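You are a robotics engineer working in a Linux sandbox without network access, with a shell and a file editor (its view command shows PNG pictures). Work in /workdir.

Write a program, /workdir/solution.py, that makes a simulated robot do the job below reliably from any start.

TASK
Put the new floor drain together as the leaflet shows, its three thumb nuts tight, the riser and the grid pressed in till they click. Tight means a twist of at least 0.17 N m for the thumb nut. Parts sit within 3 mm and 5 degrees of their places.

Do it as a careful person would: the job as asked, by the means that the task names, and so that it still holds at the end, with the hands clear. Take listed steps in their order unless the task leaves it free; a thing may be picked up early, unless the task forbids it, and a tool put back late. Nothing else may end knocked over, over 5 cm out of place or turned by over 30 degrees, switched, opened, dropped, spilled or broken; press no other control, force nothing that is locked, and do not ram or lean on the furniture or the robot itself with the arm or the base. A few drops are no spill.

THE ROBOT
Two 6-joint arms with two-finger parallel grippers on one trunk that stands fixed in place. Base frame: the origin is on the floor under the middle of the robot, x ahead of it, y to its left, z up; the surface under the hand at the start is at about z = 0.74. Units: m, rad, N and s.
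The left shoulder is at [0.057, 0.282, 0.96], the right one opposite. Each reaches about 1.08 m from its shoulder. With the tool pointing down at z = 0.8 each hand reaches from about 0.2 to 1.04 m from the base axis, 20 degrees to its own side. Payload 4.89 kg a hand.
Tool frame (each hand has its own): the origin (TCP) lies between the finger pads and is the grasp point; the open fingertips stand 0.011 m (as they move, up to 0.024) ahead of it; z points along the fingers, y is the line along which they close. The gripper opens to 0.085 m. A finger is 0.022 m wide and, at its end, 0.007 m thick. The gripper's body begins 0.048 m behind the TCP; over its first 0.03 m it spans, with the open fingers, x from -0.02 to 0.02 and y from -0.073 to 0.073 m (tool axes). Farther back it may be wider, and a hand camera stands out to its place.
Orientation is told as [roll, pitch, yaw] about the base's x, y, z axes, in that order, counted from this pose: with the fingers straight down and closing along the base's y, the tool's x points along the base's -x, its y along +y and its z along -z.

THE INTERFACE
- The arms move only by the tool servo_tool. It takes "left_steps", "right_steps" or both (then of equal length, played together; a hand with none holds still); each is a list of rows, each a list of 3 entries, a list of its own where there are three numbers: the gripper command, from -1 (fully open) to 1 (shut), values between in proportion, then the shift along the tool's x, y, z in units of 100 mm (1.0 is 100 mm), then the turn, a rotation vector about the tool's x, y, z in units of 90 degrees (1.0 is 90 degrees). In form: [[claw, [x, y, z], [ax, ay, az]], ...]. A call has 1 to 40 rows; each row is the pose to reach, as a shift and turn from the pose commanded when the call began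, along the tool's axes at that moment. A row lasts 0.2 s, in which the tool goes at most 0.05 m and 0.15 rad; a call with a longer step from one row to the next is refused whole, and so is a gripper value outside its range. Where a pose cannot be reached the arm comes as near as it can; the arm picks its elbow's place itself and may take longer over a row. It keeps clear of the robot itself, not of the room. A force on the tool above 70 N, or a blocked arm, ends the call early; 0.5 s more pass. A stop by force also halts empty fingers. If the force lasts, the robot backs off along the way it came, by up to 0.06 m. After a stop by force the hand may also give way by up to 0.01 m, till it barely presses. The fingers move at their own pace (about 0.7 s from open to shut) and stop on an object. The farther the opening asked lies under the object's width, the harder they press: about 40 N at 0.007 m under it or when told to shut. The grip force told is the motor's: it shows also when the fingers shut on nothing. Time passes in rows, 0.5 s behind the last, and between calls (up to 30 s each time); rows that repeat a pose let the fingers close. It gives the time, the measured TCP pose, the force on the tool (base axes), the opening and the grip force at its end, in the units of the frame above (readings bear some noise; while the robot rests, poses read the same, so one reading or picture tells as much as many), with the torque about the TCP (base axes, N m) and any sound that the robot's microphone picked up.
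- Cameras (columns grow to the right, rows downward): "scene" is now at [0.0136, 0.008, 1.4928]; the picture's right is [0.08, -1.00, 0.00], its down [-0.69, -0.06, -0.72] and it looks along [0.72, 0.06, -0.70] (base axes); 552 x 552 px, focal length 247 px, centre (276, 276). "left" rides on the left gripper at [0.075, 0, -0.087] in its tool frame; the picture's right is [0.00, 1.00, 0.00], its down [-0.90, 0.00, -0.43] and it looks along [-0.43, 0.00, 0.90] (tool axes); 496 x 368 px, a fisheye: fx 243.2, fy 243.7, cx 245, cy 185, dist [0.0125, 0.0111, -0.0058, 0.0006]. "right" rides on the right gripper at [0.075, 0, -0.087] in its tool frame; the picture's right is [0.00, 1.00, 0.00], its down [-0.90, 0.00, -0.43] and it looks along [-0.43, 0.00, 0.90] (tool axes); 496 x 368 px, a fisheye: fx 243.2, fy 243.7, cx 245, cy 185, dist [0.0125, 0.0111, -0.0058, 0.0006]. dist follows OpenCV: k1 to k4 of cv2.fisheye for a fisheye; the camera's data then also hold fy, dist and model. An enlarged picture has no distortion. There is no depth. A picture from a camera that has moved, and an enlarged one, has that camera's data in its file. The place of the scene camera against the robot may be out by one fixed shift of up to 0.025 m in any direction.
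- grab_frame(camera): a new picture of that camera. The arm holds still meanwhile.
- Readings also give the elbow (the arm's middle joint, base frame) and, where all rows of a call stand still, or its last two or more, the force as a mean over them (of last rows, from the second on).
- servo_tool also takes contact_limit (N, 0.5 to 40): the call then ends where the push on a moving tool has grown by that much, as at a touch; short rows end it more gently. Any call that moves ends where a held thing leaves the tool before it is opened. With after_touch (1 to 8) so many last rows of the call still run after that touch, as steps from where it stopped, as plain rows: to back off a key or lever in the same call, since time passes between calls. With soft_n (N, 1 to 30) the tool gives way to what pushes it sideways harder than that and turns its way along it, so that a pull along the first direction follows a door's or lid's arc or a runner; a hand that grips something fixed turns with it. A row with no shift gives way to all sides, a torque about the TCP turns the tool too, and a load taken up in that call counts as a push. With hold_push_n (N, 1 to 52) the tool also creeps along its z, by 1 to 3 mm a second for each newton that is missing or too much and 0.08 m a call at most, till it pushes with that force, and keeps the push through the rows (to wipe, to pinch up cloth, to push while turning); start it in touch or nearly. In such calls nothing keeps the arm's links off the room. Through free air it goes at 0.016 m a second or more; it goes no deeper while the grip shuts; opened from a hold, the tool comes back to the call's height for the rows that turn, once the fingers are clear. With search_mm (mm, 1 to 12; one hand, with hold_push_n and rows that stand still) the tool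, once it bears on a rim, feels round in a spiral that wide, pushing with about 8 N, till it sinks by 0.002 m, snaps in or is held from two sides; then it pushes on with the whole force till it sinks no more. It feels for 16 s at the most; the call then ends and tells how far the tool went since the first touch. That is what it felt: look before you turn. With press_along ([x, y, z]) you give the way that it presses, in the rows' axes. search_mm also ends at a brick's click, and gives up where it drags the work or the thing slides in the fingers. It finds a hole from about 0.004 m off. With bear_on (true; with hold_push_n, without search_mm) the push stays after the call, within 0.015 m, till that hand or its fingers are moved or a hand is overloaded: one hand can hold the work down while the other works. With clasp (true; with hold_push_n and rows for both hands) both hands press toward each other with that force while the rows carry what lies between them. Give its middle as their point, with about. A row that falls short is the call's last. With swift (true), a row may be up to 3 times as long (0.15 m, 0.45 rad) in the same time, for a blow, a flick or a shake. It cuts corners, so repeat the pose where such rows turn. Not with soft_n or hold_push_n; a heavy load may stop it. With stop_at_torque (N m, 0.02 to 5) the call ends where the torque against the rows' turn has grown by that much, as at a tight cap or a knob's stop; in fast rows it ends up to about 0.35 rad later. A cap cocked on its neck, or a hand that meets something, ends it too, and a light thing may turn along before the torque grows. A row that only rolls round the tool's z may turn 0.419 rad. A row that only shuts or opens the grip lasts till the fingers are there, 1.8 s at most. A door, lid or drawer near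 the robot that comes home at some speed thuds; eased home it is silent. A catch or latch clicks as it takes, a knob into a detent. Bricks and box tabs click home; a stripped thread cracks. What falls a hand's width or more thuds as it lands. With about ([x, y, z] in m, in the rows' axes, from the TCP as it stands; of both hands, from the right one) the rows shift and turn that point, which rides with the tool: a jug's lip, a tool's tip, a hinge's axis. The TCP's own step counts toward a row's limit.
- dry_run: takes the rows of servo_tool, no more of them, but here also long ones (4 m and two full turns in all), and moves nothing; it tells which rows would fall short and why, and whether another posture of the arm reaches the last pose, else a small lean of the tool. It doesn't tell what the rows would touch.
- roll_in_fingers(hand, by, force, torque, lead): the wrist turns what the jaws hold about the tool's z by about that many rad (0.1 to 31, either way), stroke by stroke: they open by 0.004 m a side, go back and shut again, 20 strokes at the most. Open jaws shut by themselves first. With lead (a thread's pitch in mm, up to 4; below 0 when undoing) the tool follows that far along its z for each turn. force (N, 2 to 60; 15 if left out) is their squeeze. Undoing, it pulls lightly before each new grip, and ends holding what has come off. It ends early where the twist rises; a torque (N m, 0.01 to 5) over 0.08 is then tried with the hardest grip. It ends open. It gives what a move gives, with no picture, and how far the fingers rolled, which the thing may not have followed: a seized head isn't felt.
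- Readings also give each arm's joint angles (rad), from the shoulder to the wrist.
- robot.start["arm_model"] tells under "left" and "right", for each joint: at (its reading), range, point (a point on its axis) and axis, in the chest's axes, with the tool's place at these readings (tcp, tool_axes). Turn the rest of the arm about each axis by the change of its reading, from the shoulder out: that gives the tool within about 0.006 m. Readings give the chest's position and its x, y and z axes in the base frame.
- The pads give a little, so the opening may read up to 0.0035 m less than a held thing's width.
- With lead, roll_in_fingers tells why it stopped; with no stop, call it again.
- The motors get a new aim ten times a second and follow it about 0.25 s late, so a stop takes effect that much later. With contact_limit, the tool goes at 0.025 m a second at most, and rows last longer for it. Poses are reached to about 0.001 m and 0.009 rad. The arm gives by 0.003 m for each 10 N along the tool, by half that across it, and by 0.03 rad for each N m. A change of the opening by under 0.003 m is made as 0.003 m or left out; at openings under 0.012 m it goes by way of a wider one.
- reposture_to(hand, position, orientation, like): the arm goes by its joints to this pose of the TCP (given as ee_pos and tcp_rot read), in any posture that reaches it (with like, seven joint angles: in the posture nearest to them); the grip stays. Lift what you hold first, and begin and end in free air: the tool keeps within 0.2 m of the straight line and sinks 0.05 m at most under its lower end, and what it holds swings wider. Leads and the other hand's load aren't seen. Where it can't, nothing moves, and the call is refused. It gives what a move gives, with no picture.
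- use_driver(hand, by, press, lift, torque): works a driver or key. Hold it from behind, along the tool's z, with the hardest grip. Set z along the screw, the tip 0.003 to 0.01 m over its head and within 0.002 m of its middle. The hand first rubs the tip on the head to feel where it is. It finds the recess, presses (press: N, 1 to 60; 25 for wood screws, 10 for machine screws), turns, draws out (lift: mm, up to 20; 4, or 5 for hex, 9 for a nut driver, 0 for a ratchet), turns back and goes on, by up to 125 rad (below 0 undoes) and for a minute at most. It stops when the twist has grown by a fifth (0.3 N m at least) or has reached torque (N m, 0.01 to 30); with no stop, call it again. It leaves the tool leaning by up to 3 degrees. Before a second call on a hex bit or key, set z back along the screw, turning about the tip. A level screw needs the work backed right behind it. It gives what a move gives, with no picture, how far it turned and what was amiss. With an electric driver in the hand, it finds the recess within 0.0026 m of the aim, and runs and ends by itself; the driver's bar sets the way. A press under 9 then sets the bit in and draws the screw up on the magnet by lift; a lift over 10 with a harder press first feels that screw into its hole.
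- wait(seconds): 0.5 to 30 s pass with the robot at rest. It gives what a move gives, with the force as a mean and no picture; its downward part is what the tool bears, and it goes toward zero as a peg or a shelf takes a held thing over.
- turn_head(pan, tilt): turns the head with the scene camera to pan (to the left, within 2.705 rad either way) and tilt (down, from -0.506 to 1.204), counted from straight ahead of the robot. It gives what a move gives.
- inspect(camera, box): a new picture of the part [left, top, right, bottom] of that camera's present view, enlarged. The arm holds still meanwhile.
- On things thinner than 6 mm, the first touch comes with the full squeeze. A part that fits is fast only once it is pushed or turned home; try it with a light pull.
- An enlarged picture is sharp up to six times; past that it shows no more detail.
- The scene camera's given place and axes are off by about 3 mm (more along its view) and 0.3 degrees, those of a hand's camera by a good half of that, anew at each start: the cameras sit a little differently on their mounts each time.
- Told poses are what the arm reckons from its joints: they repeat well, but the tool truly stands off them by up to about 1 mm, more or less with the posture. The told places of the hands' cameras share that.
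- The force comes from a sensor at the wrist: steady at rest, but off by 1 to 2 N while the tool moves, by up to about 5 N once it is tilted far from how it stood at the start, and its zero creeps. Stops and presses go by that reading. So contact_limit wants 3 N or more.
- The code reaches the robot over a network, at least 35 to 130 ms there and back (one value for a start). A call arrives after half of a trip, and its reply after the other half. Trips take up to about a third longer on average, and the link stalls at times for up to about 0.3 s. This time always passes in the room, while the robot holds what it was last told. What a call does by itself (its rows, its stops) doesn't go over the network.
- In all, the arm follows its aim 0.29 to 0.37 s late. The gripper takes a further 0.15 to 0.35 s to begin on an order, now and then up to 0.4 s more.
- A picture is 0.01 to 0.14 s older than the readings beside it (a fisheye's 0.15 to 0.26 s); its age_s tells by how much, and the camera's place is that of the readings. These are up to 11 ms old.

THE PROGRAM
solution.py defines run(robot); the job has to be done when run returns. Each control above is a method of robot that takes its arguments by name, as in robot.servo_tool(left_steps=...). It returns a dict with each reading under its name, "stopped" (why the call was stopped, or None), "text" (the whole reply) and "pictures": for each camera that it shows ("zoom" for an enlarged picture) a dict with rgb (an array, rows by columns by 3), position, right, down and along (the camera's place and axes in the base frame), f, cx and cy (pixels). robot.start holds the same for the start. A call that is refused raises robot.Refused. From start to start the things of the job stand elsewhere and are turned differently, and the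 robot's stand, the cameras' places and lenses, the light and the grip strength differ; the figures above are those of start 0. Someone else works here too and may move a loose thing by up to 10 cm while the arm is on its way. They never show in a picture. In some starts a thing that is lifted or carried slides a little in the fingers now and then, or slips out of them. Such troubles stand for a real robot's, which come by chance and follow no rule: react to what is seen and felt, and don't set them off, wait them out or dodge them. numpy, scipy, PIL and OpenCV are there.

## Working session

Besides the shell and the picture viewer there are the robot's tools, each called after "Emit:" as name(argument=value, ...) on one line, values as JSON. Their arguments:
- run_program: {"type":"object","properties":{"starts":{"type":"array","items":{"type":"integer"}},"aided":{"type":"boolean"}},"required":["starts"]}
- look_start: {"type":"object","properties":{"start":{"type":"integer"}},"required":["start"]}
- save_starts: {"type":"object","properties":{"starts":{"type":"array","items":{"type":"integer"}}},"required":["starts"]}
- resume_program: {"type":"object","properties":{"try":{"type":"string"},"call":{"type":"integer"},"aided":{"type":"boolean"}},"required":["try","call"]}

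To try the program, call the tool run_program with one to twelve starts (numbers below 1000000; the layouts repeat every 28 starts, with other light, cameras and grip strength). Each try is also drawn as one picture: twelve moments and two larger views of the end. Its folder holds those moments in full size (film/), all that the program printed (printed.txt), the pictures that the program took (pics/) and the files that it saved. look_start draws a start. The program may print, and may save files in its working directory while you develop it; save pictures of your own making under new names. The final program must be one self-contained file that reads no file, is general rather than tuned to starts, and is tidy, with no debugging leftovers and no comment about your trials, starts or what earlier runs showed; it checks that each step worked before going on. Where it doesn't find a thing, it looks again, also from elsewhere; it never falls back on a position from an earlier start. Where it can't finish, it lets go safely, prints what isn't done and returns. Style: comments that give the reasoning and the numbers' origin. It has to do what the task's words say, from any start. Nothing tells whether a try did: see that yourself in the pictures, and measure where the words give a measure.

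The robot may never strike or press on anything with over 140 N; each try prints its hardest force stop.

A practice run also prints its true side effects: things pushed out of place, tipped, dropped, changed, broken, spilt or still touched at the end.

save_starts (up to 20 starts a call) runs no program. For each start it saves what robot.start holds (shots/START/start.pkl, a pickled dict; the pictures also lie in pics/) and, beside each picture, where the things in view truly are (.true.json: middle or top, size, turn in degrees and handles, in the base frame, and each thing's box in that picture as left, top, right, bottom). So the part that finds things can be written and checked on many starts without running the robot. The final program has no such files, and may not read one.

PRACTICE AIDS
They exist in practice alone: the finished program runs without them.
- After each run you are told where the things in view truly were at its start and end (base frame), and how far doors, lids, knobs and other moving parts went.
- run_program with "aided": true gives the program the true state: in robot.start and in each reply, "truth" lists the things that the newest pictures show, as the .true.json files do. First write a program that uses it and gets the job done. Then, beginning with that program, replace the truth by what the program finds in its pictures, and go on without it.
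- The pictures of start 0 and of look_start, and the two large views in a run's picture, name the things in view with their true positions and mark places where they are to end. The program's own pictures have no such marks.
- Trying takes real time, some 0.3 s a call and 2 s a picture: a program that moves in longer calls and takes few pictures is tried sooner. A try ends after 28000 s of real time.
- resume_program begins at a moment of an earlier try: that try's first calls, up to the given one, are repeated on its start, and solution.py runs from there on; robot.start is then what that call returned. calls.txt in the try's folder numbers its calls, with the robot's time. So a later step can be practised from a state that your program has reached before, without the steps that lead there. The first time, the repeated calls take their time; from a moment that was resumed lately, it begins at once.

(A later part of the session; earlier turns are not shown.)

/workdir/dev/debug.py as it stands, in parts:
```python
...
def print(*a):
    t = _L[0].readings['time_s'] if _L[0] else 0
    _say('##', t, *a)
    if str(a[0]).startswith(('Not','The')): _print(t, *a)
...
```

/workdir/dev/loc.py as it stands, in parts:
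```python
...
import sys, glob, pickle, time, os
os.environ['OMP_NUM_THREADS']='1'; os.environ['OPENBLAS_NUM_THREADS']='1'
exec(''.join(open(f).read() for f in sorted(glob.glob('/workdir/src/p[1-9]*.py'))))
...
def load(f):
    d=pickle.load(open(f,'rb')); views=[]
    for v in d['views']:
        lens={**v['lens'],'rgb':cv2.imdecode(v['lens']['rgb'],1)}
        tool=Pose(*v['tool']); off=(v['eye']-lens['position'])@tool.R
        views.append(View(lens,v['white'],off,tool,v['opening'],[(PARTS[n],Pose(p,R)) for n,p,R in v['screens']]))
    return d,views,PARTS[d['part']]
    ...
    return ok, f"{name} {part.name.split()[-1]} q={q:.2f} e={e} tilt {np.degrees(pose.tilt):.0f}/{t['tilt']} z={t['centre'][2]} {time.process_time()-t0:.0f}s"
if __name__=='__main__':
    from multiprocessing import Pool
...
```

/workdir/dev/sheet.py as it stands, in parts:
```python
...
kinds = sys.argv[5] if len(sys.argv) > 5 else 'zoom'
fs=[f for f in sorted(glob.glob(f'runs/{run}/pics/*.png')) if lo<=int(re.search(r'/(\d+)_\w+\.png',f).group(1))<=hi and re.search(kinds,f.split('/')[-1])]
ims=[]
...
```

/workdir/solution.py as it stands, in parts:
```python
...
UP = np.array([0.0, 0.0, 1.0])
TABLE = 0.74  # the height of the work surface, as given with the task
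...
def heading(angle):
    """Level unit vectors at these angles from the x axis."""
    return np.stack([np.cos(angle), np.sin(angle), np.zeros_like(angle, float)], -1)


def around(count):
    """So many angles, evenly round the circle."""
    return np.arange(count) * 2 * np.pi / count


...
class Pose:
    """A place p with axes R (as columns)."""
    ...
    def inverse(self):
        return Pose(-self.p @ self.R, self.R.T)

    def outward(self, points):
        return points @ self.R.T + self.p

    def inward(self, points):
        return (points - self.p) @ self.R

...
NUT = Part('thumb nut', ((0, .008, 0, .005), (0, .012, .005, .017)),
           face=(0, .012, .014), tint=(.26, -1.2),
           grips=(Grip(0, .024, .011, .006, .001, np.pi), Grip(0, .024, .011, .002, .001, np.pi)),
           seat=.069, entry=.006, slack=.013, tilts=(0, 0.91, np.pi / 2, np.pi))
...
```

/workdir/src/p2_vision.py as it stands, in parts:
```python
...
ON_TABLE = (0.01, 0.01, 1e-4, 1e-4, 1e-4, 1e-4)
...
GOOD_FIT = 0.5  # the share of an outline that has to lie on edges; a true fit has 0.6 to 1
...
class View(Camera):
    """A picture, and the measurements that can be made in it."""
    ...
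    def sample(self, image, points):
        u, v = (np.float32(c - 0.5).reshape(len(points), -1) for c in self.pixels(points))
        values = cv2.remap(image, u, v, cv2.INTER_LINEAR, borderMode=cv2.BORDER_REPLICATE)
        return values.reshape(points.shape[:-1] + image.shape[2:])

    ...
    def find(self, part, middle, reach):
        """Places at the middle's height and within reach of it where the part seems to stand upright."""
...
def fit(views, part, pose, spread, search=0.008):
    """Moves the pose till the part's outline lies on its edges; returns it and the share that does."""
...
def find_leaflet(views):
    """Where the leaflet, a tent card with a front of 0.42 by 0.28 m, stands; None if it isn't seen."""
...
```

View /workdir/pics/s5029.jpg

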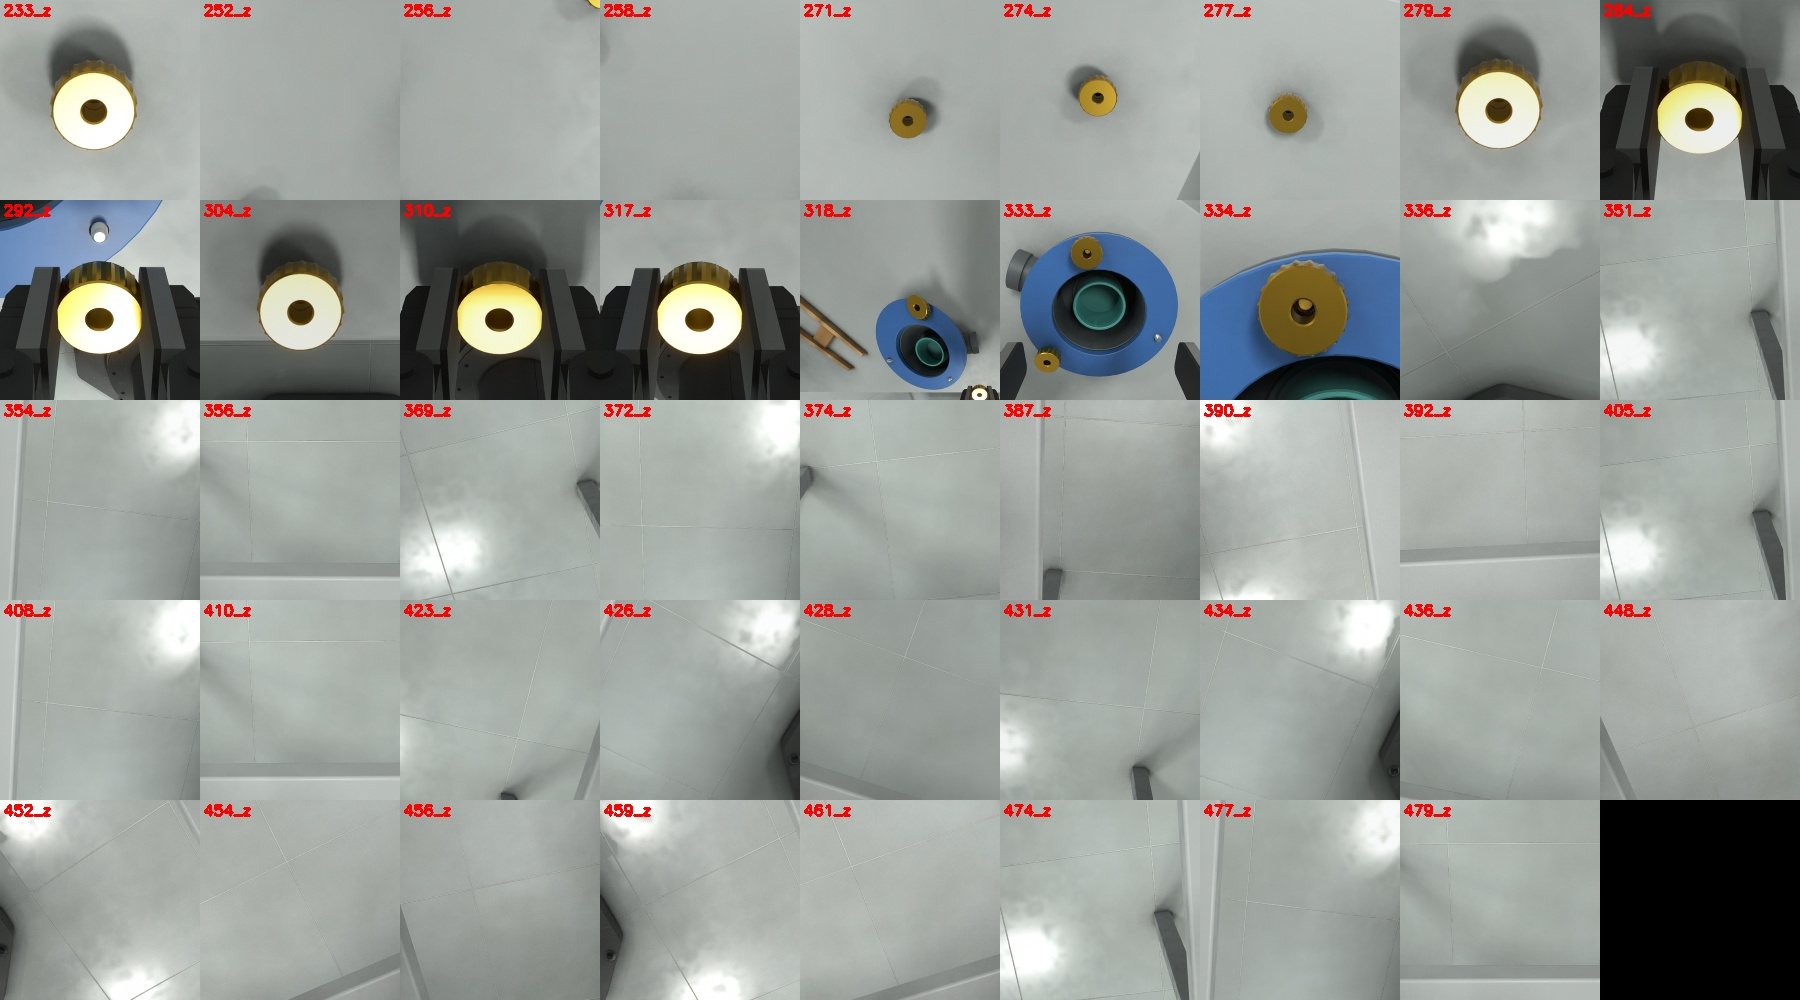

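View /workdir/pics/s5027.jpg

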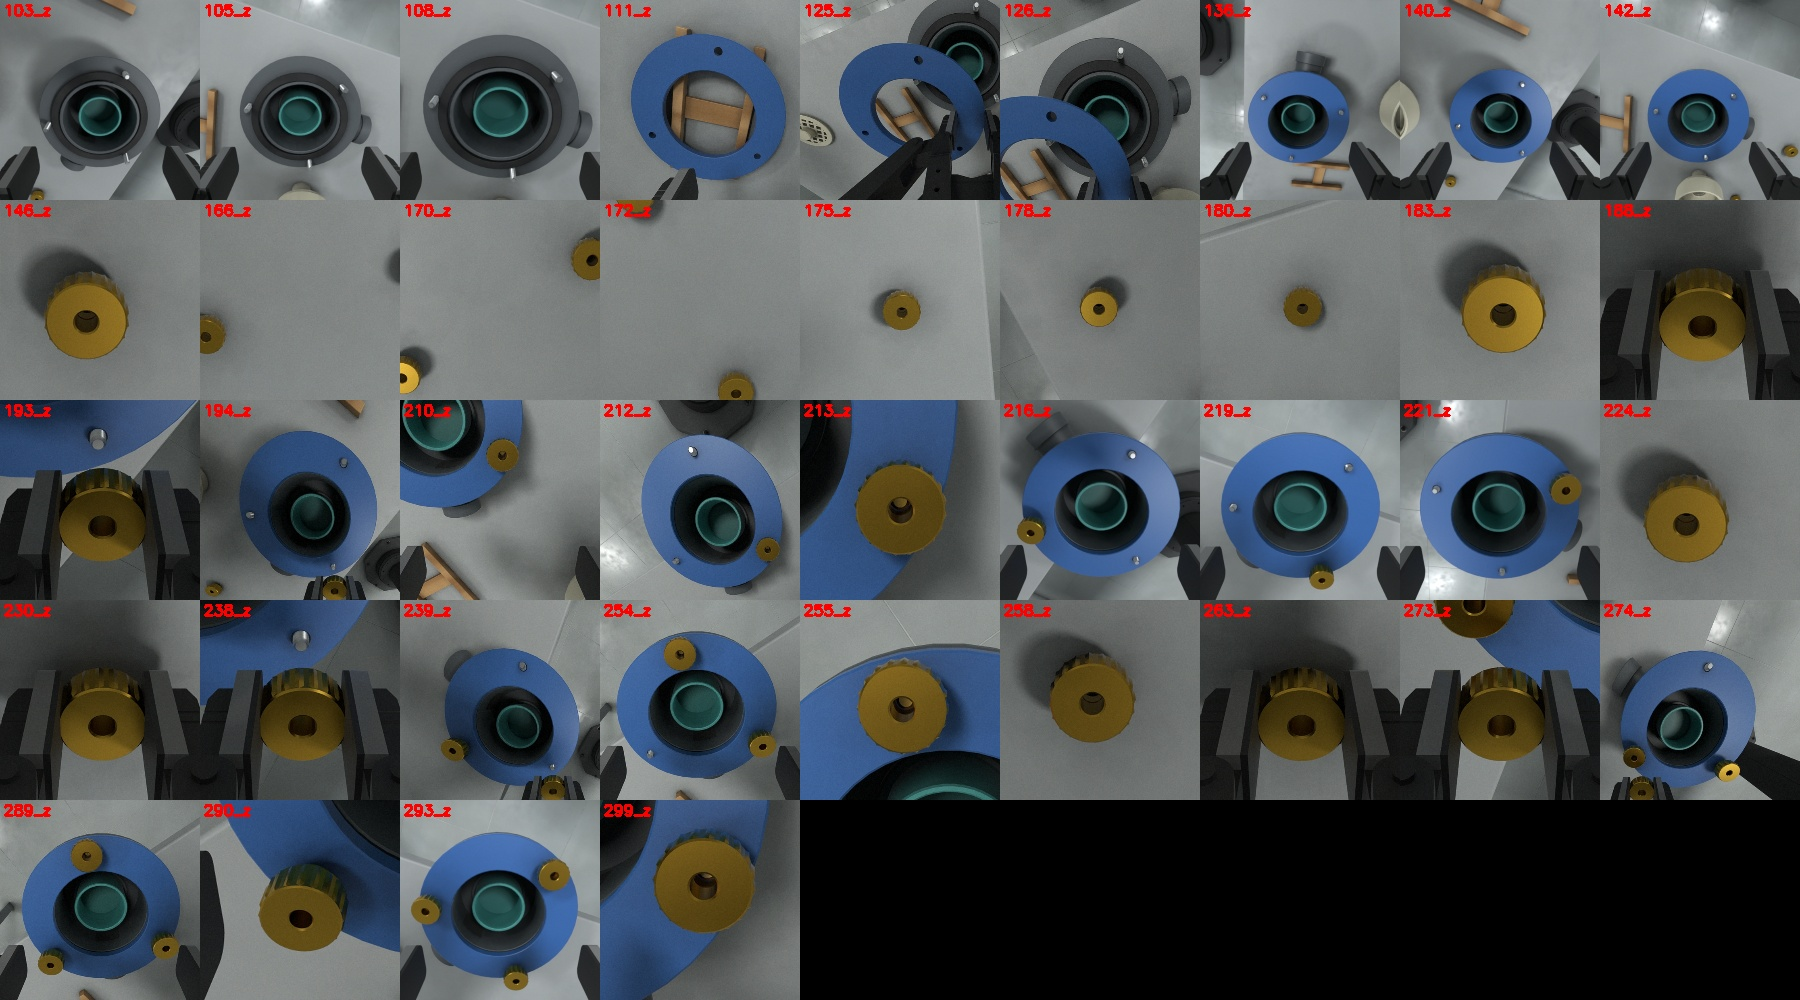

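```bash
cd /workdir && sed -n 110,215p src/p2_vision.py; sed -n 308,316p src/p2_vision.py; grep -n "def search" -A28 src/p2_vision.py; cat runs/066_start5029/pics/003_left.json; ls runs/066_start5029/pics | head -16 | tr '\n' ' '; nproc
```

```text
    def span(self, length, height=0.0):
        """About how many pixels a length covers at this height over the table."""
        return length * self.lens['f'] / (self.eye[2] - TABLE - height)

    def disc(self, width, height=0.0):
        return cv2.getStructuringElement(cv2.MORPH_ELLIPSE, (int(self.span(width, height)) | 1,) * 2)

    def likeness(self, part):
        """An image that is near 1 where the picture has the part's colour and near 0 on the table."""
        if part not in self.likenesses:
            tint = np.float32(part.tint)
            size = np.linalg.norm(tint)
            if part.shade:
                like = self.light / np.float32(part.shade)
            elif part is HOLES:  # dark spots in something cream; the disc is wider than one hole
                disc = self.disc(0.014, GRID.seat)
                like = np.clip(2 * cv2.morphologyEx(self.light, cv2.MORPH_BLACKHAT, disc) - 0.4, 0, 1)
                like *= cv2.morphologyEx(self.likeness(GRID), cv2.MORPH_CLOSE, disc).clip(0, 1)
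            elif size > 0.2:  # a strong colour is told by its tint alone
                like = np.clip(1 - np.linalg.norm(self.tint - tint, axis=2) / size, 0, 1)
                if part is CUP:  # it casts its colour on the dark walls of the pot
                    like *= np.clip((self.light + 2) / 0.6, 0, 1)
                if part is NUT:  # brass has under 0.4 as much red as it lacks blue, the orange sieve over 0.6
                    like *= np.clip(1 - 10 * self.tint @ np.float32([1, 0.5]), 0, 1)
                if part is NUT and self.glare.mean() < 0.25:  # a lamp's image bleaches the brass
                    like = np.maximum(like, self.glare)
            else:  # cream: a little warm and bright, and not the fringe of something much warmer
                warmth = self.tint @ tint / size ** 2
                pale = np.clip((4 - cv2.dilate(warmth, np.ones((5, 5)))) / 1.5, 0, 1)
                like = np.clip(warmth, 0, 1.2) * pale * np.clip(2 * (self.light + 1.3), 0, 1)
            self.likenesses[part] = like
        return self.likenesses[part]

    def evidence(self, part):
        """The likeness for a blind search: without what is known to have the same colour."""
        like = self.likeness(part)
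        if part is SEAL:  # a dark, grey line under 2 cm wide, unlike the pot and the fingers
            like = 2 * cv2.morphologyEx(like, cv2.MORPH_TOPHAT, self.disc(0.02))
            like -= np.clip(np.linalg.norm(self.tint, axis=2) / 0.2 - 1, 0, 2)
        if part is HOLES:
            like = 2.5 * cv2.GaussianBlur(like, (0, 0), self.span(0.003, GRID.seat))
        like = np.clip(like, 0, 1)
        masks = [other.rims(pose) for other, pose in self.screens
                 if other is ROD or (other.tint == part.tint and part is not HOLES)]
        masks += [pose.outward(0.046 * heading(around(24)) + POT.height * UP)
                  for other, pose in self.screens if other is POT and part is SEAL]
        for mask in masks:  # 0.2 speaks neither for the part nor much against it
            cv2.fillConvexPoly(like, cv2.convexHull(np.int32(np.transpose(self.pixels(mask)).clip(-5000, 5000))), 0.2)
        like[[0, -1]] = like[:, [0, -1]] = 0.2
        return cv2.GaussianBlur(like, (0, 0), self.span(0.002))

    def edges(self, part, pose, search):
        """Looks for the part's edges near its outline.

        Returns a row for each point in sight, and the count of those that are not. A row holds how the
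        point moves outward with the pose (six numbers), how far out the edge lies, how clear that is
        (0 to 1), how far it was looked for, and the size of a pixel there.
        """
        pixel = np.linalg.norm(pose.p - self.eye) / self.lens['f']
        width = max(search, 4 * pixel)
        points, out, along = outline(part, pose, self.eye)
        shown = self.shows(points + 3 * pixel * out) & self.shows(points - pixel * out)
        if part is CUP:  # deep in the pot, it is too dark to show its colour
            shown &= self.sample(self.light, points - 0.0015 * out) > -1.5
        if not shown.any():
            return np.zeros((0, 10)), len(shown)
        points, out, along = points[shown], out[shown], along[shown]
        offsets, gap = np.linspace(-1.5 * width, 1.5 * width, 61, retstep=True)
        lines = points[:, None] + offsets[:, None] * out[:, None]
        like = self.likeness(part)  # averaged over five pixels along the edge, against the grain
        profile = np.mean([self.sample(like, lines + s * pixel * along[:, None]) for s in range(-2, 3)], 0)
        blur = max(pixel, width / 12) / gap
        drop = -3 * blur * gaussian_filter1d(profile, blur, order=1, mode='nearest')
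        if part.shade and pixel < 0.0007:
            # A grey part may be lighter than its own shadow: close up, sharpness counts more than sign.
            sharp = drop - gaussian_filter1d(drop, 4 * blur, mode='nearest')
            drop = 2.5 * np.maximum(sharp, -0.6 * sharp)
        # Of several edges the nearer counts more; a parabola places it between the samples.
        best = np.argmax(drop * np.exp(-0.5 * (offsets / width) ** 2), 1).clip(1, 59)
        before, peak, after = (drop[np.arange(len(best)), best + k] for k in (-1, 0, 1))
        between = (before - after) / np.minimum(2 * (before - 2 * peak + after), -1e-9)
        return np.column_stack([out, np.cross(points - pose.p, out), offsets[best] + gap * between.clip(-1, 1),
                                np.clip(peak / 0.4, 0, 1), np.tile([width, pixel], (len(best), 1))]), np.sum(~shown)

    def is_grey(self, part, pose):
        """Whether the picture is without colour where a grey part would be; coloured parts have tints over 0.5."""
        wall = pose.outward(part.grips[0].radius * heading(around(36)) + part.face[2] * UP)
        shown = self.shows(wall)
        grey = np.linalg.norm(self.sample(self.tint, wall) - part.tint, axis=1) < 0.25
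        return np.sum(grey & shown) >= 0.7 * np.sum(shown)

    def bore(self, nut):
        """Whether a nut's dark bore shows where it should: 1 if so, -1 if not, 0 if neither end is in sight."""
        facing = unit(self.eye - NUT.middle(nut)) @ nut.z
        end = NUT.height * UP * (facing > 0)
        # The bore's radius is 3 mm and the collar's 8 mm, so these circles stay on hole and face.
        hole, face = (nut.outward(end + radius * heading(around(12))) for radius in (0.001, 0.0055))
        darker = np.mean(self.sample(self.light, face) - self.sample(self.light, hole))
        return np.clip(darker / 0.3 - 1, -1, 1) * np.clip(2 * abs(facing) - 0.3, 0, 1) * self.shows(face).mean()

    def find(self, part, middle, reach):
        """Places at the middle's height and within reach of it where the part seems to stand upright."""
        inner, outer, height = part.face
        cell = 0.003 if reach > 0.3 else 0.002  # about two pixels, from afar and from near
        span = np.arange(-reach - outer - 0.01, reach + outer + 0.01, cell)
        grid = middle + np.dstack([*np.meshgrid(span, span), np.full((len(span),) * 2, height)])
    if part in (POT, SEAL) and not all(view.is_grey(part, pose) for view in views):
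        return pose, 0.0
    # An edge agrees within a pixel and a half. Hidden points count a little against the fit, as they prove nothing.
    agree = np.sum(trust * (np.abs(found - slope @ step) < np.maximum(1.5 * pixel, 0.0005)))
    return pose, agree / (len(rows) + 0.25 * hidden)


def search(views, part, box):
    """Poses, any way up, that lay the part's body on its colour and a halo round it off that; the best first.
315:def search(views, part, box):
316-    """Poses, any way up, that lay the part's body on its colour and a halo round it off that; the best first.
317-
318-    The box gives the least and the greatest x and y. 6000 random poses through places of the right
319-    colour are scored, and the best 120 climb by ever smaller random steps. The seed is fixed, so the
320-    same pictures give the same answer.
321-    """
322-    random = np.random.default_rng(0)
323-    count = 24 if part in (SEAL, RING, HOLES) else 12
324-    body = np.vstack([max(outer - 0.003, (inner + outer) / 2) * heading(around(count) + share)
325-                      + (low + share * (high - low) - part.height / 2) * UP
326-                      for inner, outer, low, high in part.tubes for share in (0.25, 0.75)])
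327-    halo = np.vstack([radius * heading(around(count)) + ((low + high) / 2 - part.height / 2) * UP
328-                      for inner, outer, low, high in part.tubes
329-                      for radius in (outer + 0.006, inner - 0.006)[:1 + (part in (SEAL, RING))]])
330-    if part is HOLES:
331-        body, halo = (np.vstack([inner * heading(around(count)), outer * heading(around(count) + np.pi / count)])
332-                      for inner, outer in ((0.022, 0.031), (0.006, 0.042)))
333-    maps = [view.evidence(part) for view in views]
334-    solids = tubes_of([screen for screen in views[0].screens if screen[0] is POT])
335-
336-    def support(points):
337-        return np.mean([view.sample(evidence, points) for view, evidence in zip(views, maps)], 0)
338-
339-    def score(places, turns):
340-        """The halo weighs less, as the part itself may cover some of it; 1 cm inside table or pot costs nearly all."""
341-        points, beside = (places[:, None] + probes @ turns.as_matrix().transpose(0, 2, 1) for probes in (body, halo))
342-        sunk = np.minimum(gaps(points, solids).min(1), 0)
343-        return support(points).mean(1) - 0.6 * support(beside).mean(1) + 80 * sunk
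{"position": [0.6849, 0.1997, 1.2682], "right": [0.0012, 1.0, 0.0008], "down": [0.9038, -0.0015, 0.4279], "along": [0.4279, 0.0002, -0.9038], "f": 243.2, "cx": 245.0, "cy": 185.0, "fy": 243.7, "dist": [0.0125, 0.0111, -0.0058, 0.0006], "model": "fisheye", "age_s": 0.183}000_left.json 000_left.png 000_right.json 000_right.png 000_scene.json 000_scene.png 003_left.json 003_left.png 006_left.json 006_left.png 007_right.json 007_right.png 009_right.json 009_right.png 013_zoom.json 013_zoom.png 2
```

```bash
cd /workdir && sed -n 215,232p src/p2_vision.py; cat > dev/phantom.py <<'E'
import json, cv2, numpy as np, sys, glob, os, pickle
os.environ['OMP_NUM_THREADS']='1'
sys.path.insert(0,'/workdir')
from solution import *
from multiprocessing import Pool
mount=Pose([.075,0,-.087], np.transpose([[0,1,0],[-.9023,0,-.431],[-.431,0,.9023]]))
def views_of(run):
    fs=sorted(f for f in glob.glob(run+'/pics/*.png') if f.endswith(('_left.png','_right.png')) and '/000_' not in f)[:4]
    out=[]; white={}
    for f in fs:
        p=json.load(open(f[:-3]+'json')); p['rgb']=cv2.imread(f)[...,::-1]
        cam=Pose(p['position'], np.transpose([p['right'],p['down'],p['along']]))
        w=white.setdefault(f.split('_')[-1], np.median(p['rgb'][60:200,120:380],(0,1)))
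        out.append(View(p,w,np.zeros(3),cam*mount.inverse(),.085))
    return out
def one(run):
    views=views_of(run); leaf=find_leaflet(views)
    fits=[(*fit([v],NUT,pl,ON_TABLE,0.01),i) for i,v in enumerate(views) for pl in v.find(NUT,np.array([.8,0,TABLE]),.6)]
    rows=[]
    for pose,q,i in sorted(fits,key=lambda r:-r[1]):
        b,a,_=leaf.inward(pose.p) if leaf else (0,1,0)
        if q>GOOD_FIT and not(abs(a)<.3 and b>0):
            v=views[i]
            pts=pose.outward(np.vstack([r*heading(around(24))+h*UP for r in (.004,.008,.011) for h in (.008,.017)]))
            brass=np.clip(1-np.linalg.norm(v.sample(v.tint,pts)-NUT.tint,axis=1)/np.linalg.norm(NUT.tint),0,1)
            rows.append((pose.p[0],pose.p[1],q,i,brass.mean(),brass.max(),v.sample(v.glare,pts).mean()))
    return run,rows
if __name__=='__main__':
    runs=sorted(glob.glob('runs/066_*')+glob.glob('runs/062_*')+glob.glob('runs/055_*')+glob.glob('runs/054_*')+glob.glob('runs/051_*'))
    with Pool(2) as p: res=p.map(one,runs)
    pickle.dump(res,open('dev/phantom.pkl','wb'))
    for run,rows in res:
        groups=[]
        for r in rows:
            g=next((g for g in groups if np.hypot(g[0][0]-r[0],g[0][1]-r[1])<.02),None)
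            g.append(r) if g else groups.append([r])
        if len(groups)!=3 or min(r[4] for r in rows)<.25:
            print(run[5:], ' | '.join(f"({g[0][0]:.2f},{g[0][1]:.2f}) "+' '.join(f"q{r[2]:.2f}/b{r[4]:.2f},{r[5]:.2f}" for r in g) for g in groups))
    print(len(res))
E
time timeout 200 python dev/phantom.py
```

```text
        grid = middle + np.dstack([*np.meshgrid(span, span), np.full((len(span),) * 2, height)])
        like = self.likeness(part)
        if part.shade:
            like = like - np.clip(np.linalg.norm(self.tint, axis=2) / 0.2 - 1, 0, 1)
        shown = np.float32(self.shows(grid))
        like = self.sample(like, grid) * shown
        # On this map from above, the part's face has to stand out from a 9 mm band round it.
        half = int((outer + 0.009) / cell)
        radius = np.hypot(*np.mgrid[-half:half + 1, -half:half + 1]) * cell
        means, enough = [], apart(grid, middle) < reach
        for zone in ((radius >= inner) & (radius < outer), (radius > outer) & (radius <= half * cell)):
            kernel = np.float32(zone / zone.sum())
            share = cv2.filter2D(shown, -1, kernel)
            means.append(cv2.filter2D(like, -1, kernel) / np.maximum(share, 1e-3))
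            enough &= share > 0.4  # of the zone is in sight
        score = (means[0] - means[1]) * enough
        places = []
        while len(places) < 8 and score.max() > 0.25:
051_start227 (0.69,-0.16) q1.00/b0.68,0.97 q0.99/b0.63,0.97 q0.97/b0.63,0.96 q0.95/b0.62,0.83 | (0.64,0.09) q0.98/b0.63,0.97 q0.98/b0.66,0.97 q0.94/b0.62,0.97 q0.64/b0.75,0.96 | (0.87,0.22) q0.98/b0.60,1.00 q0.95/b0.62,0.97 q0.78/b0.62,1.00 q0.77/b0.62,0.99 | (0.53,-0.30) q0.83/b0.01,0.01 q0.53/b0.00,0.01 | (0.56,-0.26) q0.57/b0.01,0.02 | (0.53,-0.27) q0.57/b0.00,0.02
051_start229 (0.65,0.21) q1.00/b0.66,0.98 q1.00/b0.64,0.90 q0.99/b0.63,0.94 q0.89/b0.73,0.95 | (0.61,0.30) q1.00/b0.61,0.91 q0.94/b0.64,0.98 | (0.69,-0.01) q0.95/b0.62,0.96 q0.95/b0.64,0.93 q0.93/b0.58,0.96 q0.91/b0.62,0.97 | (0.53,-0.40) q0.95/b0.00,0.00 q0.65/b0.00,0.00 | (0.57,-0.40) q0.51/b0.00,0.00
051_start230 (0.61,0.14) q1.00/b0.62,0.99 q0.99/b0.64,0.97 q0.89/b0.64,0.94 | (0.82,0.29) q0.97/b0.60,0.94 q0.95/b0.59,0.98 q0.75/b0.53,0.99 q0.71/b0.51,0.91 | (0.95,0.17) q0.96/b0.57,0.98 q0.94/b0.59,1.00 q0.77/b0.51,0.98 q0.76/b0.52,0.99 | (0.55,-0.08) q0.72/b0.03,0.03
051_start231 (0.98,-0.07) q0.88/b0.50,0.98 q0.83/b0.51,0.99 q0.81/b0.48,0.97 q0.77/b0.50,0.98 | (0.68,-0.23) q0.88/b0.53,0.97 q0.87/b0.51,0.98 q0.71/b0.60,0.96 q0.70/b0.55,0.88 | (0.72,0.05) q0.82/b0.57,1.00 q0.80/b0.53,0.98 q0.73/b0.55,0.98 q0.73/b0.51,0.97 | (0.55,-0.29) q0.73/b0.04,0.05 q0.66/b0.04,0.05 | (0.58,-0.19) q0.73/b0.02,0.03 q0.62/b0.02,0.03 | (0.56,-0.05) q0.66/b0.03,0.04 | (0.57,-0.42) q0.63/b0.03,0.03 q0.57/b0.03,0.03
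051_start232 (0.67,-0.14) q0.99/b0.59,0.96 q0.95/b0.56,0.96 q0.89/b0.63,0.95 q0.81/b0.60,0.87 | (0.88,0.03) q0.91/b0.57,0.99 q0.88/b0.56,0.98 q0.87/b0.55,0.98 q0.85/b0.57,0.98 | (0.80,0.05) q0.91/b0.57,0.96 q0.90/b0.60,0.99 q0.89/b0.56,0.98 q0.78/b0.57,0.98 | (0.55,-0.43) q0.85/b0.03,0.04 | (0.52,-0.08) q0.78/b0.05,0.06 | (0.57,0.15) q0.61/b0.05,0.06
051_start243 (0.62,0.10) q0.97/b0.63,0.98 q0.88/b0.56,0.99 q0.82/b0.68,0.99 | (0.97,0.06) q0.93/b0.62,1.00 q0.93/b0.59,0.99 q0.87/b0.51,0.97 q0.81/b0.51,0.97 | (0.64,0.02) q0.93/b0.61,0.98 q0.90/b0.59,0.99 q0.86/b0.65,0.97 q0.81/b0.57,0.99 | (0.55,-0.07) q0.71/b0.01,0.03 | (0.53,-0.07) q0.71/b0.00,0.04 | (0.53,-0.42) q0.58/b0.00,0.00 | (0.56,-0.42) q0.58/b0.00,0.00 | (0.56,-0.26) q0.56/b0.02,0.03 | (0.53,-0.29) q0.56/b0.01,0.03 q0.52/b0.01,0.03
054_start253 (0.94,0.17) q0.95/b0.53,0.99 q0.93/b0.54,0.99 q0.78/b0.58,0.99 q0.77/b0.56,0.99 | (0.81,0.19) q0.91/b0.55,0.99 q0.90/b0.53,0.99 q0.80/b0.55,0.88 q0.75/b0.56,0.90 | (0.72,0.13) q0.90/b0.59,0.99 q0.79/b0.55,0.99 q0.73/b0.55,0.76 q0.69/b0.59,0.98 | (0.54,-0.07) q0.73/b0.01,0.02 | (0.57,-0.41) q0.71/b0.00,0.00 | (0.54,-0.32) q0.68/b0.00,0.02 | (0.60,-0.23) q0.67/b0.01,0.02 | (0.54,-0.40) q0.63/b0.00,0.00 | (0.54,-0.04) q0.61/b0.01,0.02 | (0.60,-0.26) q0.56/b0.00,0.02 | (0.57,-0.03) q0.55/b0.00,0.02 | (0.60,-0.05) q0.50/b0.01,0.02
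054_start259 (0.98,-0.08) q0.96/b0.62,1.00 q0.93/b0.60,1.00 q0.88/b0.54,0.98 q0.86/b0.51,0.99 | (0.67,-0.23) q0.94/b0.55,0.97 q0.93/b0.57,0.96 q0.82/b0.66,0.97 q0.77/b0.60,0.96 | (0.72,0.05) q0.94/b0.68,1.00 q0.93/b0.61,0.99 q0.76/b0.53,0.97 q0.76/b0.58,0.96 | (0.55,-0.07) q0.83/b0.00,0.00 | (0.55,-0.05) q0.76/b0.00,0.00 | (0.55,-0.41) q0.72/b0.00,0.00 q0.62/b0.00,0.00 | (0.55,-0.33) q0.66/b0.00,0.01 | (0.58,-0.19) q0.66/b0.00,0.00 | (0.58,-0.28) q0.50/b0.00,0.01
054_start262 (0.69,0.19) q0.97/b0.62,0.99 q0.94/b0.58,0.99 q0.81/b0.58,0.78 q0.70/b0.61,0.99 | (0.72,-0.01) q0.88/b0.63,0.99 q0.84/b0.58,0.99 q0.77/b0.57,0.99 q0.73/b0.55,1.00 | (0.78,-0.20) q0.80/b0.53,1.00 q0.76/b0.55,1.00 q0.68/b0.59,0.92 q0.66/b0.55,0.83 | (0.56,-0.40) q0.68/b0.00,0.00 q0.63/b0.00,0.00
054_start263 (0.61,-0.11) q1.00/b0.63,0.98 q0.98/b0.59,0.98 q0.82/b0.71,0.98 | (0.62,-0.02) q0.96/b0.60,0.97 q0.91/b0.59,0.97 q0.71/b0.72,0.96 | (0.72,-0.16) q0.93/b0.61,0.98 q0.87/b0.57,0.98 q0.66/b0.61,0.98 q0.64/b0.56,0.82 | (0.53,-0.06) q0.82/b0.02,0.02 q0.58/b0.02,0.02 | (0.56,-0.26) q0.58/b0.02,0.02 | (0.53,-0.30) q0.56/b0.02,0.03 | (0.53,-0.28) q0.52/b0.02,0.02
054_start268 (0.80,0.17) q0.99/b0.62,0.99 q0.97/b0.62,1.00 q0.69/b0.46,0.73 q0.66/b0.53,0.88 | (0.64,0.08) q0.98/b0.61,0.97 q0.98/b0.63,0.97 q0.85/b0.56,0.97 q0.68/b0.72,0.99 | (0.92,-0.08) q0.93/b0.62,0.99 q0.90/b0.59,0.97 q0.83/b0.46,0.96 q0.74/b0.48,0.99 | (0.53,-0.40) q0.69/b0.00,0.00 q0.62/b0.00,0.00 | (0.53,-0.04) q0.53/b0.01,0.01
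054_start269 (0.72,-0.06) q0.97/b0.65,0.96 q0.93/b0.64,0.99 q0.86/b0.64,1.00 q0.85/b0.60,0.98 | (0.87,0.19) q0.96/b0.61,0.99 q0.94/b0.60,0.98 q0.91/b0.65,0.99 q0.89/b0.63,0.98 | (0.81,-0.04) q0.93/b0.63,0.99 q0.90/b0.63,0.99 q0.85/b0.63,1.00 q0.81/b0.61,1.00 | (0.56,-0.28) q0.75/b0.01,0.02
054_start270 (0.69,0.02) q0.95/b0.62,0.98 q0.92/b0.58,0.99 q0.88/b0.60,0.99 q0.78/b0.57,0.99 | (0.67,-0.07) q0.95/b0.63,0.96 q0.94/b0.58,0.96 q0.93/b0.61,0.98 q0.88/b0.58,0.97 | (0.73,0.28) q0.92/b0.55,1.00 q0.91/b0.57,0.99 q0.84/b0.58,0.88 q0.81/b0.64,0.98 | (0.54,-0.39) q0.66/b0.00,0.00
055_start1001 (0.55,-0.41) q1.00/b0.00,0.00 | (0.64,-0.13) q0.99/b0.62,0.95 q0.98/b0.60,0.94 q0.82/b0.59,0.98 | (0.77,-0.21) q0.94/b0.62,0.98 q0.93/b0.60,0.98 q0.60/b0.50,0.83 q0.56/b0.53,0.88 | (0.86,0.14) q0.82/b0.60,0.98 q0.79/b0.60,0.99 q0.71/b0.46,0.98 q0.70/b0.47,1.00
055_start20 (0.58,-0.19) q0.95/b0.00,0.00 | (0.66,0.06) q0.95/b0.61,0.97 q0.95/b0.65,0.97 q0.91/b0.58,0.98 q0.90/b0.55,0.99 | (0.71,0.11) q0.91/b0.58,0.99 q0.88/b0.54,0.99 q0.77/b0.63,0.99 q0.76/b0.56,0.79 | (0.71,0.02) q0.91/b0.61,0.97 q0.84/b0.58,0.99 q0.79/b0.58,0.99 q0.77/b0.55,1.00 | (0.55,-0.43) q0.75/b0.00,0.00
055_start2010 (0.71,0.11) q0.88/b0.56,0.99 q0.75/b0.53,0.99 q0.66/b0.61,0.98 q0.59/b0.56,0.98 | (0.74,-0.05) q0.85/b0.58,0.98 q0.82/b0.56,0.98 q0.74/b0.56,1.00 q0.68/b0.52,0.99 | (0.75,0.01) q0.77/b0.56,0.99 q0.76/b0.57,0.98 q0.74/b0.56,1.00 q0.71/b0.52,0.99 | (0.54,-0.40) q0.70/b0.00,0.01 | (0.56,-0.41) q0.62/b0.00,0.00 | (0.51,-0.39) q0.54/b0.00,0.01
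055_start21 (0.64,-0.14) q1.00/b0.65,0.97 q0.98/b0.62,0.94 q0.95/b0.58,0.94 q0.57/b0.72,0.91 | (0.86,0.14) q0.97/b0.61,1.00 q0.97/b0.61,0.98 q0.86/b0.60,0.99 q0.79/b0.57,0.99 | (0.77,-0.20) q0.93/b0.59,0.98 q0.89/b0.64,0.99 q0.77/b0.65,1.00 q0.76/b0.59,0.80 | (0.55,-0.29) q0.71/b0.02,0.03
055_start23 (0.58,-0.19) q1.00/b0.00,0.00 | (0.67,-0.15) q0.96/b0.61,0.98 q0.87/b0.57,0.98 q0.73/b0.54,0.77 q0.71/b0.60,0.98 | (0.67,-0.03) q0.91/b0.57,0.98 q0.91/b0.61,0.97 q0.88/b0.52,0.91 q0.80/b0.49,0.84 | (0.93,-0.12) q0.88/b0.54,0.99 q0.86/b0.55,0.97 q0.69/b0.48,0.99 q0.68/b0.47,1.00 | (0.55,-0.43) q0.75/b0.00,0.00 q0.54/b0.00,0.00 | (0.56,-0.41) q0.53/b0.00,0.00 q0.51/b0.00,0.00
055_start25 (0.62,-0.09) q1.00/b0.64,0.96 q0.89/b0.61,0.97 q0.88/b0.62,0.98 | (0.64,0.18) q0.97/b0.64,0.97 q0.94/b0.62,0.98 q0.79/b0.64,0.98 | (0.71,-0.12) q0.79/b0.66,0.99 q0.78/b0.57,0.99 q0.75/b0.55,0.97 q0.74/b0.61,0.98 | (0.54,-0.41) q0.77/b0.01,0.03 q0.71/b0.01,0.03
055_start27 (0.66,-0.06) q0.98/b0.64,0.96 q0.97/b0.61,0.96 q0.95/b0.64,0.98 q0.86/b0.65,0.98 | (0.78,0.18) q0.98/b0.61,0.98 q0.96/b0.63,0.98 q0.83/b0.57,0.82 q0.80/b0.62,0.94 | (0.82,-0.15) q0.96/b0.60,0.99 q0.91/b0.61,0.99 q0.87/b0.64,0.99 q0.78/b0.62,0.98 | (0.53,-0.31) q0.81/b0.02,0.02 | (0.54,-0.40) q0.77/b0.01,0.01 | (0.53,-0.06) q0.73/b0.02,0.02 | (0.56,-0.27) q0.65/b0.02,0.02 | (0.53,-0.28) q0.60/b0.02,0.02
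055_start3033 (0.64,0.13) q1.00/b0.65,0.97 q0.97/b0.61,0.97 q0.94/b0.59,0.98 q0.66/b0.74,0.91 | (0.65,-0.12) q1.00/b0.67,0.95 q0.98/b0.64,0.92 q0.84/b0.60,0.98 q0.78/b0.65,0.97 | (0.71,-0.12) q0.98/b0.65,0.97 q0.97/b0.70,0.97 q0.79/b0.63,0.97 q0.75/b0.61,0.98 | (0.56,-0.42) q0.58/b0.00,0.01 | (0.53,-0.42) q0.58/b0.00,0.01
062_start5012 (0.60,0.08) q1.00/b0.63,0.98 q0.84/b0.50,0.99 q0.53/b0.65,0.89 | (0.95,0.34) q0.91/b0.60,0.98 q0.91/b0.42,0.78 q0.90/b0.42,0.71 q0.84/b0.59,0.98 | (0.74,0.24) q0.90/b0.49,0.95 q0.89/b0.45,0.95 q0.74/b0.58,0.83 q0.72/b0.61,0.82 | (0.54,-0.40) q0.66/b0.05,0.06 q0.54/b0.05,0.06 | (0.53,-0.38) q0.53/b0.06,0.06
062_start5014 (0.63,0.12) q0.99/b0.64,0.97 q0.95/b0.62,0.97 q0.88/b0.57,1.00 | (0.67,-0.16) q0.97/b0.64,0.98 q0.95/b0.61,0.98 q0.85/b0.67,0.97 q0.75/b0.61,0.90 | (0.83,0.14) q0.92/b0.57,0.99 q0.82/b0.54,0.99 q0.79/b0.63,0.99 q0.75/b0.58,0.98 | (0.53,-0.06) q0.53/b0.01,0.02
062_start5015 (0.69,-0.15) q0.97/b0.62,0.97 q0.95/b0.59,0.98 q0.65/b0.58,0.98 q0.64/b0.58,0.98 | (0.64,0.09) q0.93/b0.62,0.98 q0.79/b0.57,0.99 q0.74/b0.53,1.00 q0.74/b0.73,0.96 | (0.88,0.22) q0.80/b0.60,0.99 q0.78/b0.49,0.98 q0.75/b0.48,0.99 q0.74/b0.57,0.99 | (0.53,-0.06) q0.70/b0.04,0.05 | (0.56,-0.06) q0.54/b0.03,0.05
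062_start5016 (0.62,-0.17) q1.00/b0.67,0.95 q1.00/b0.63,0.97 q0.97/b0.64,0.94 | (0.64,0.00) q0.91/b0.62,0.99 q0.90/b0.61,0.98 q0.89/b0.65,0.97 q0.79/b0.59,0.99 | (0.68,0.07) q0.90/b0.61,0.98 q0.89/b0.64,0.98 q0.84/b0.61,0.97 q0.84/b0.60,0.99 | (0.53,-0.08) q0.77/b0.01,0.03 | (0.53,-0.06) q0.72/b0.01,0.03 | (0.55,-0.28) q0.63/b0.00,0.02 | (0.53,-0.31) q0.62/b0.00,0.02 | (0.53,-0.42) q0.58/b0.00,0.00
062_start5020 (0.67,-0.14) q0.92/b0.56,0.98 q0.89/b0.59,0.98 q0.80/b0.56,0.78 q0.76/b0.63,0.97 | (0.88,0.03) q0.85/b0.55,1.00 q0.80/b0.57,0.98 q0.78/b0.56,0.98 q0.75/b0.55,1.00 | (0.79,0.05) q0.80/b0.59,1.00 q0.80/b0.55,1.00 q0.71/b0.56,1.00 q0.68/b0.54,0.98 | (0.55,-0.43) q0.77/b0.00,0.00
062_start5021 (0.64,0.12) q0.98/b0.59,0.97 q0.96/b0.58,0.99 q0.93/b0.62,0.98 q0.60/b0.71,0.88 | (0.65,-0.11) q0.92/b0.58,0.98 q0.90/b0.61,0.99 q0.89/b0.55,0.99 q0.78/b0.66,0.97 | (0.71,-0.12) q0.90/b0.58,0.98 q0.80/b0.56,0.74 q0.80/b0.56,0.99 q0.78/b0.62,0.97 | (0.53,-0.42) q0.54/b0.00,0.00 | (0.56,-0.42) q0.53/b0.00,0.00
062_start5022 (0.69,0.19) q0.97/b0.60,0.99 q0.96/b0.55,0.99 q0.86/b0.56,0.79 q0.82/b0.61,0.97 | (0.79,-0.21) q0.91/b0.57,0.99 q0.80/b0.54,0.98 q0.79/b0.56,0.78 q0.73/b0.49,0.71 | (0.72,-0.01) q0.89/b0.61,0.98 q0.87/b0.56,0.99 q0.83/b0.60,0.99 q0.76/b0.56,0.98 | (0.53,-0.41) q0.69/b0.00,0.00 | (0.55,-0.04) q0.54/b0.01,0.02 | (0.57,-0.42) q0.54/b0.00,0.00 q0.54/b0.00,0.00
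066_start5026 (0.69,0.15) q1.00/b0.65,0.92 q0.94/b0.56,0.99 q0.90/b0.59,0.99 q0.80/b0.59,0.79 | (0.58,-0.19) q1.00/b0.00,0.01 | (0.66,-0.18) q1.00/b0.59,0.90 q0.98/b0.60,0.92 q0.95/b0.61,0.91 q0.93/b0.65,0.97 | (0.67,0.06) q0.99/b0.61,0.95 q0.98/b0.63,0.96 q0.92/b0.60,0.98 q0.88/b0.58,0.98 | (0.55,-0.43) q0.78/b0.00,0.01 | (0.55,-0.07) q0.74/b0.03,0.04
066_start5027 (0.89,0.09) q0.92/b0.61,1.00 q0.92/b0.62,0.99 q0.84/b0.51,0.98 q0.82/b0.48,0.99 | (0.70,0.13) q0.81/b0.50,1.00 q0.77/b0.52,0.99 q0.73/b0.58,0.78 q0.69/b0.63,0.97 | (0.77,0.14) q0.78/b0.49,1.00 q0.75/b0.51,0.99 q0.75/b0.63,0.98 q0.71/b0.57,0.85 | (0.54,-0.39) q0.58/b0.00,0.00 q0.56/b0.00,0.01
066_start5028 (0.80,0.17) q1.00/b0.71,0.99 q0.98/b0.69,0.99 q0.81/b0.63,0.99 q0.69/b0.60,0.99 | (0.64,0.08) q0.99/b0.77,0.99 q0.97/b0.63,0.98 q0.96/b0.74,1.00 q0.54/b0.71,0.90 | (0.92,-0.08) q0.98/b0.73,1.00 q0.93/b0.71,1.00 q0.90/b0.58,0.98 q0.88/b0.60,0.99 | (0.71,0.35) q0.81/b0.33,0.75
066_start5029 (0.88,0.19) q0.92/b0.51,0.99 q0.86/b0.50,0.97 q0.75/b0.56,0.99 q0.73/b0.52,0.99 | (0.56,-0.29) q0.88/b0.01,0.01 | (0.72,-0.06) q0.83/b0.57,0.98 q0.79/b0.56,0.98 q0.72/b0.53,0.98 q0.71/b0.53,0.98 | (0.58,0.18) q0.81/b0.00,0.00 | (0.81,-0.04) q0.79/b0.54,1.00 q0.76/b0.53,0.98 q0.76/b0.55,0.99 q0.73/b0.50,0.98 | (0.54,-0.02) q0.59/b0.01,0.01 | (0.54,-0.05) q0.53/b0.00,0.01
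066_start5032 (0.66,0.06) q0.98/b0.64,0.96 q0.94/b0.61,0.98 q0.87/b0.58,0.97 q0.87/b0.61,0.98 | (0.71,0.12) q0.98/b0.62,0.97 q0.96/b0.60,0.97 q0.78/b0.49,0.73 q0.70/b0.58,0.97 | (0.71,0.01) q0.95/b0.64,0.99 q0.90/b0.62,0.98 q0.76/b0.56,0.98 q0.73/b0.53,0.98 | (0.55,-0.31) q0.80/b0.00,0.01 | (0.55,-0.29) q0.74/b0.00,0.01
066_start5033 (0.64,-0.14) q1.00/b0.64,0.99 q0.97/b0.61,0.99 q0.94/b0.58,0.98 q0.67/b0.75,0.98 | (0.55,-0.41) q0.95/b0.00,0.00 | (0.77,-0.21) q0.93/b0.55,0.97 q0.83/b0.59,0.99 q0.71/b0.61,0.99 q0.68/b0.60,0.99 | (0.86,0.13) q0.84/b0.56,0.99 q0.83/b0.57,0.98 q0.82/b0.53,0.98 q0.76/b0.55,0.98 | (0.54,-0.30) q0.75/b0.00,0.00 | (0.55,-0.06) q0.60/b0.00,0.01
60
real	1m1.755s
user	1m53.309s
sys	0m2.047s
```

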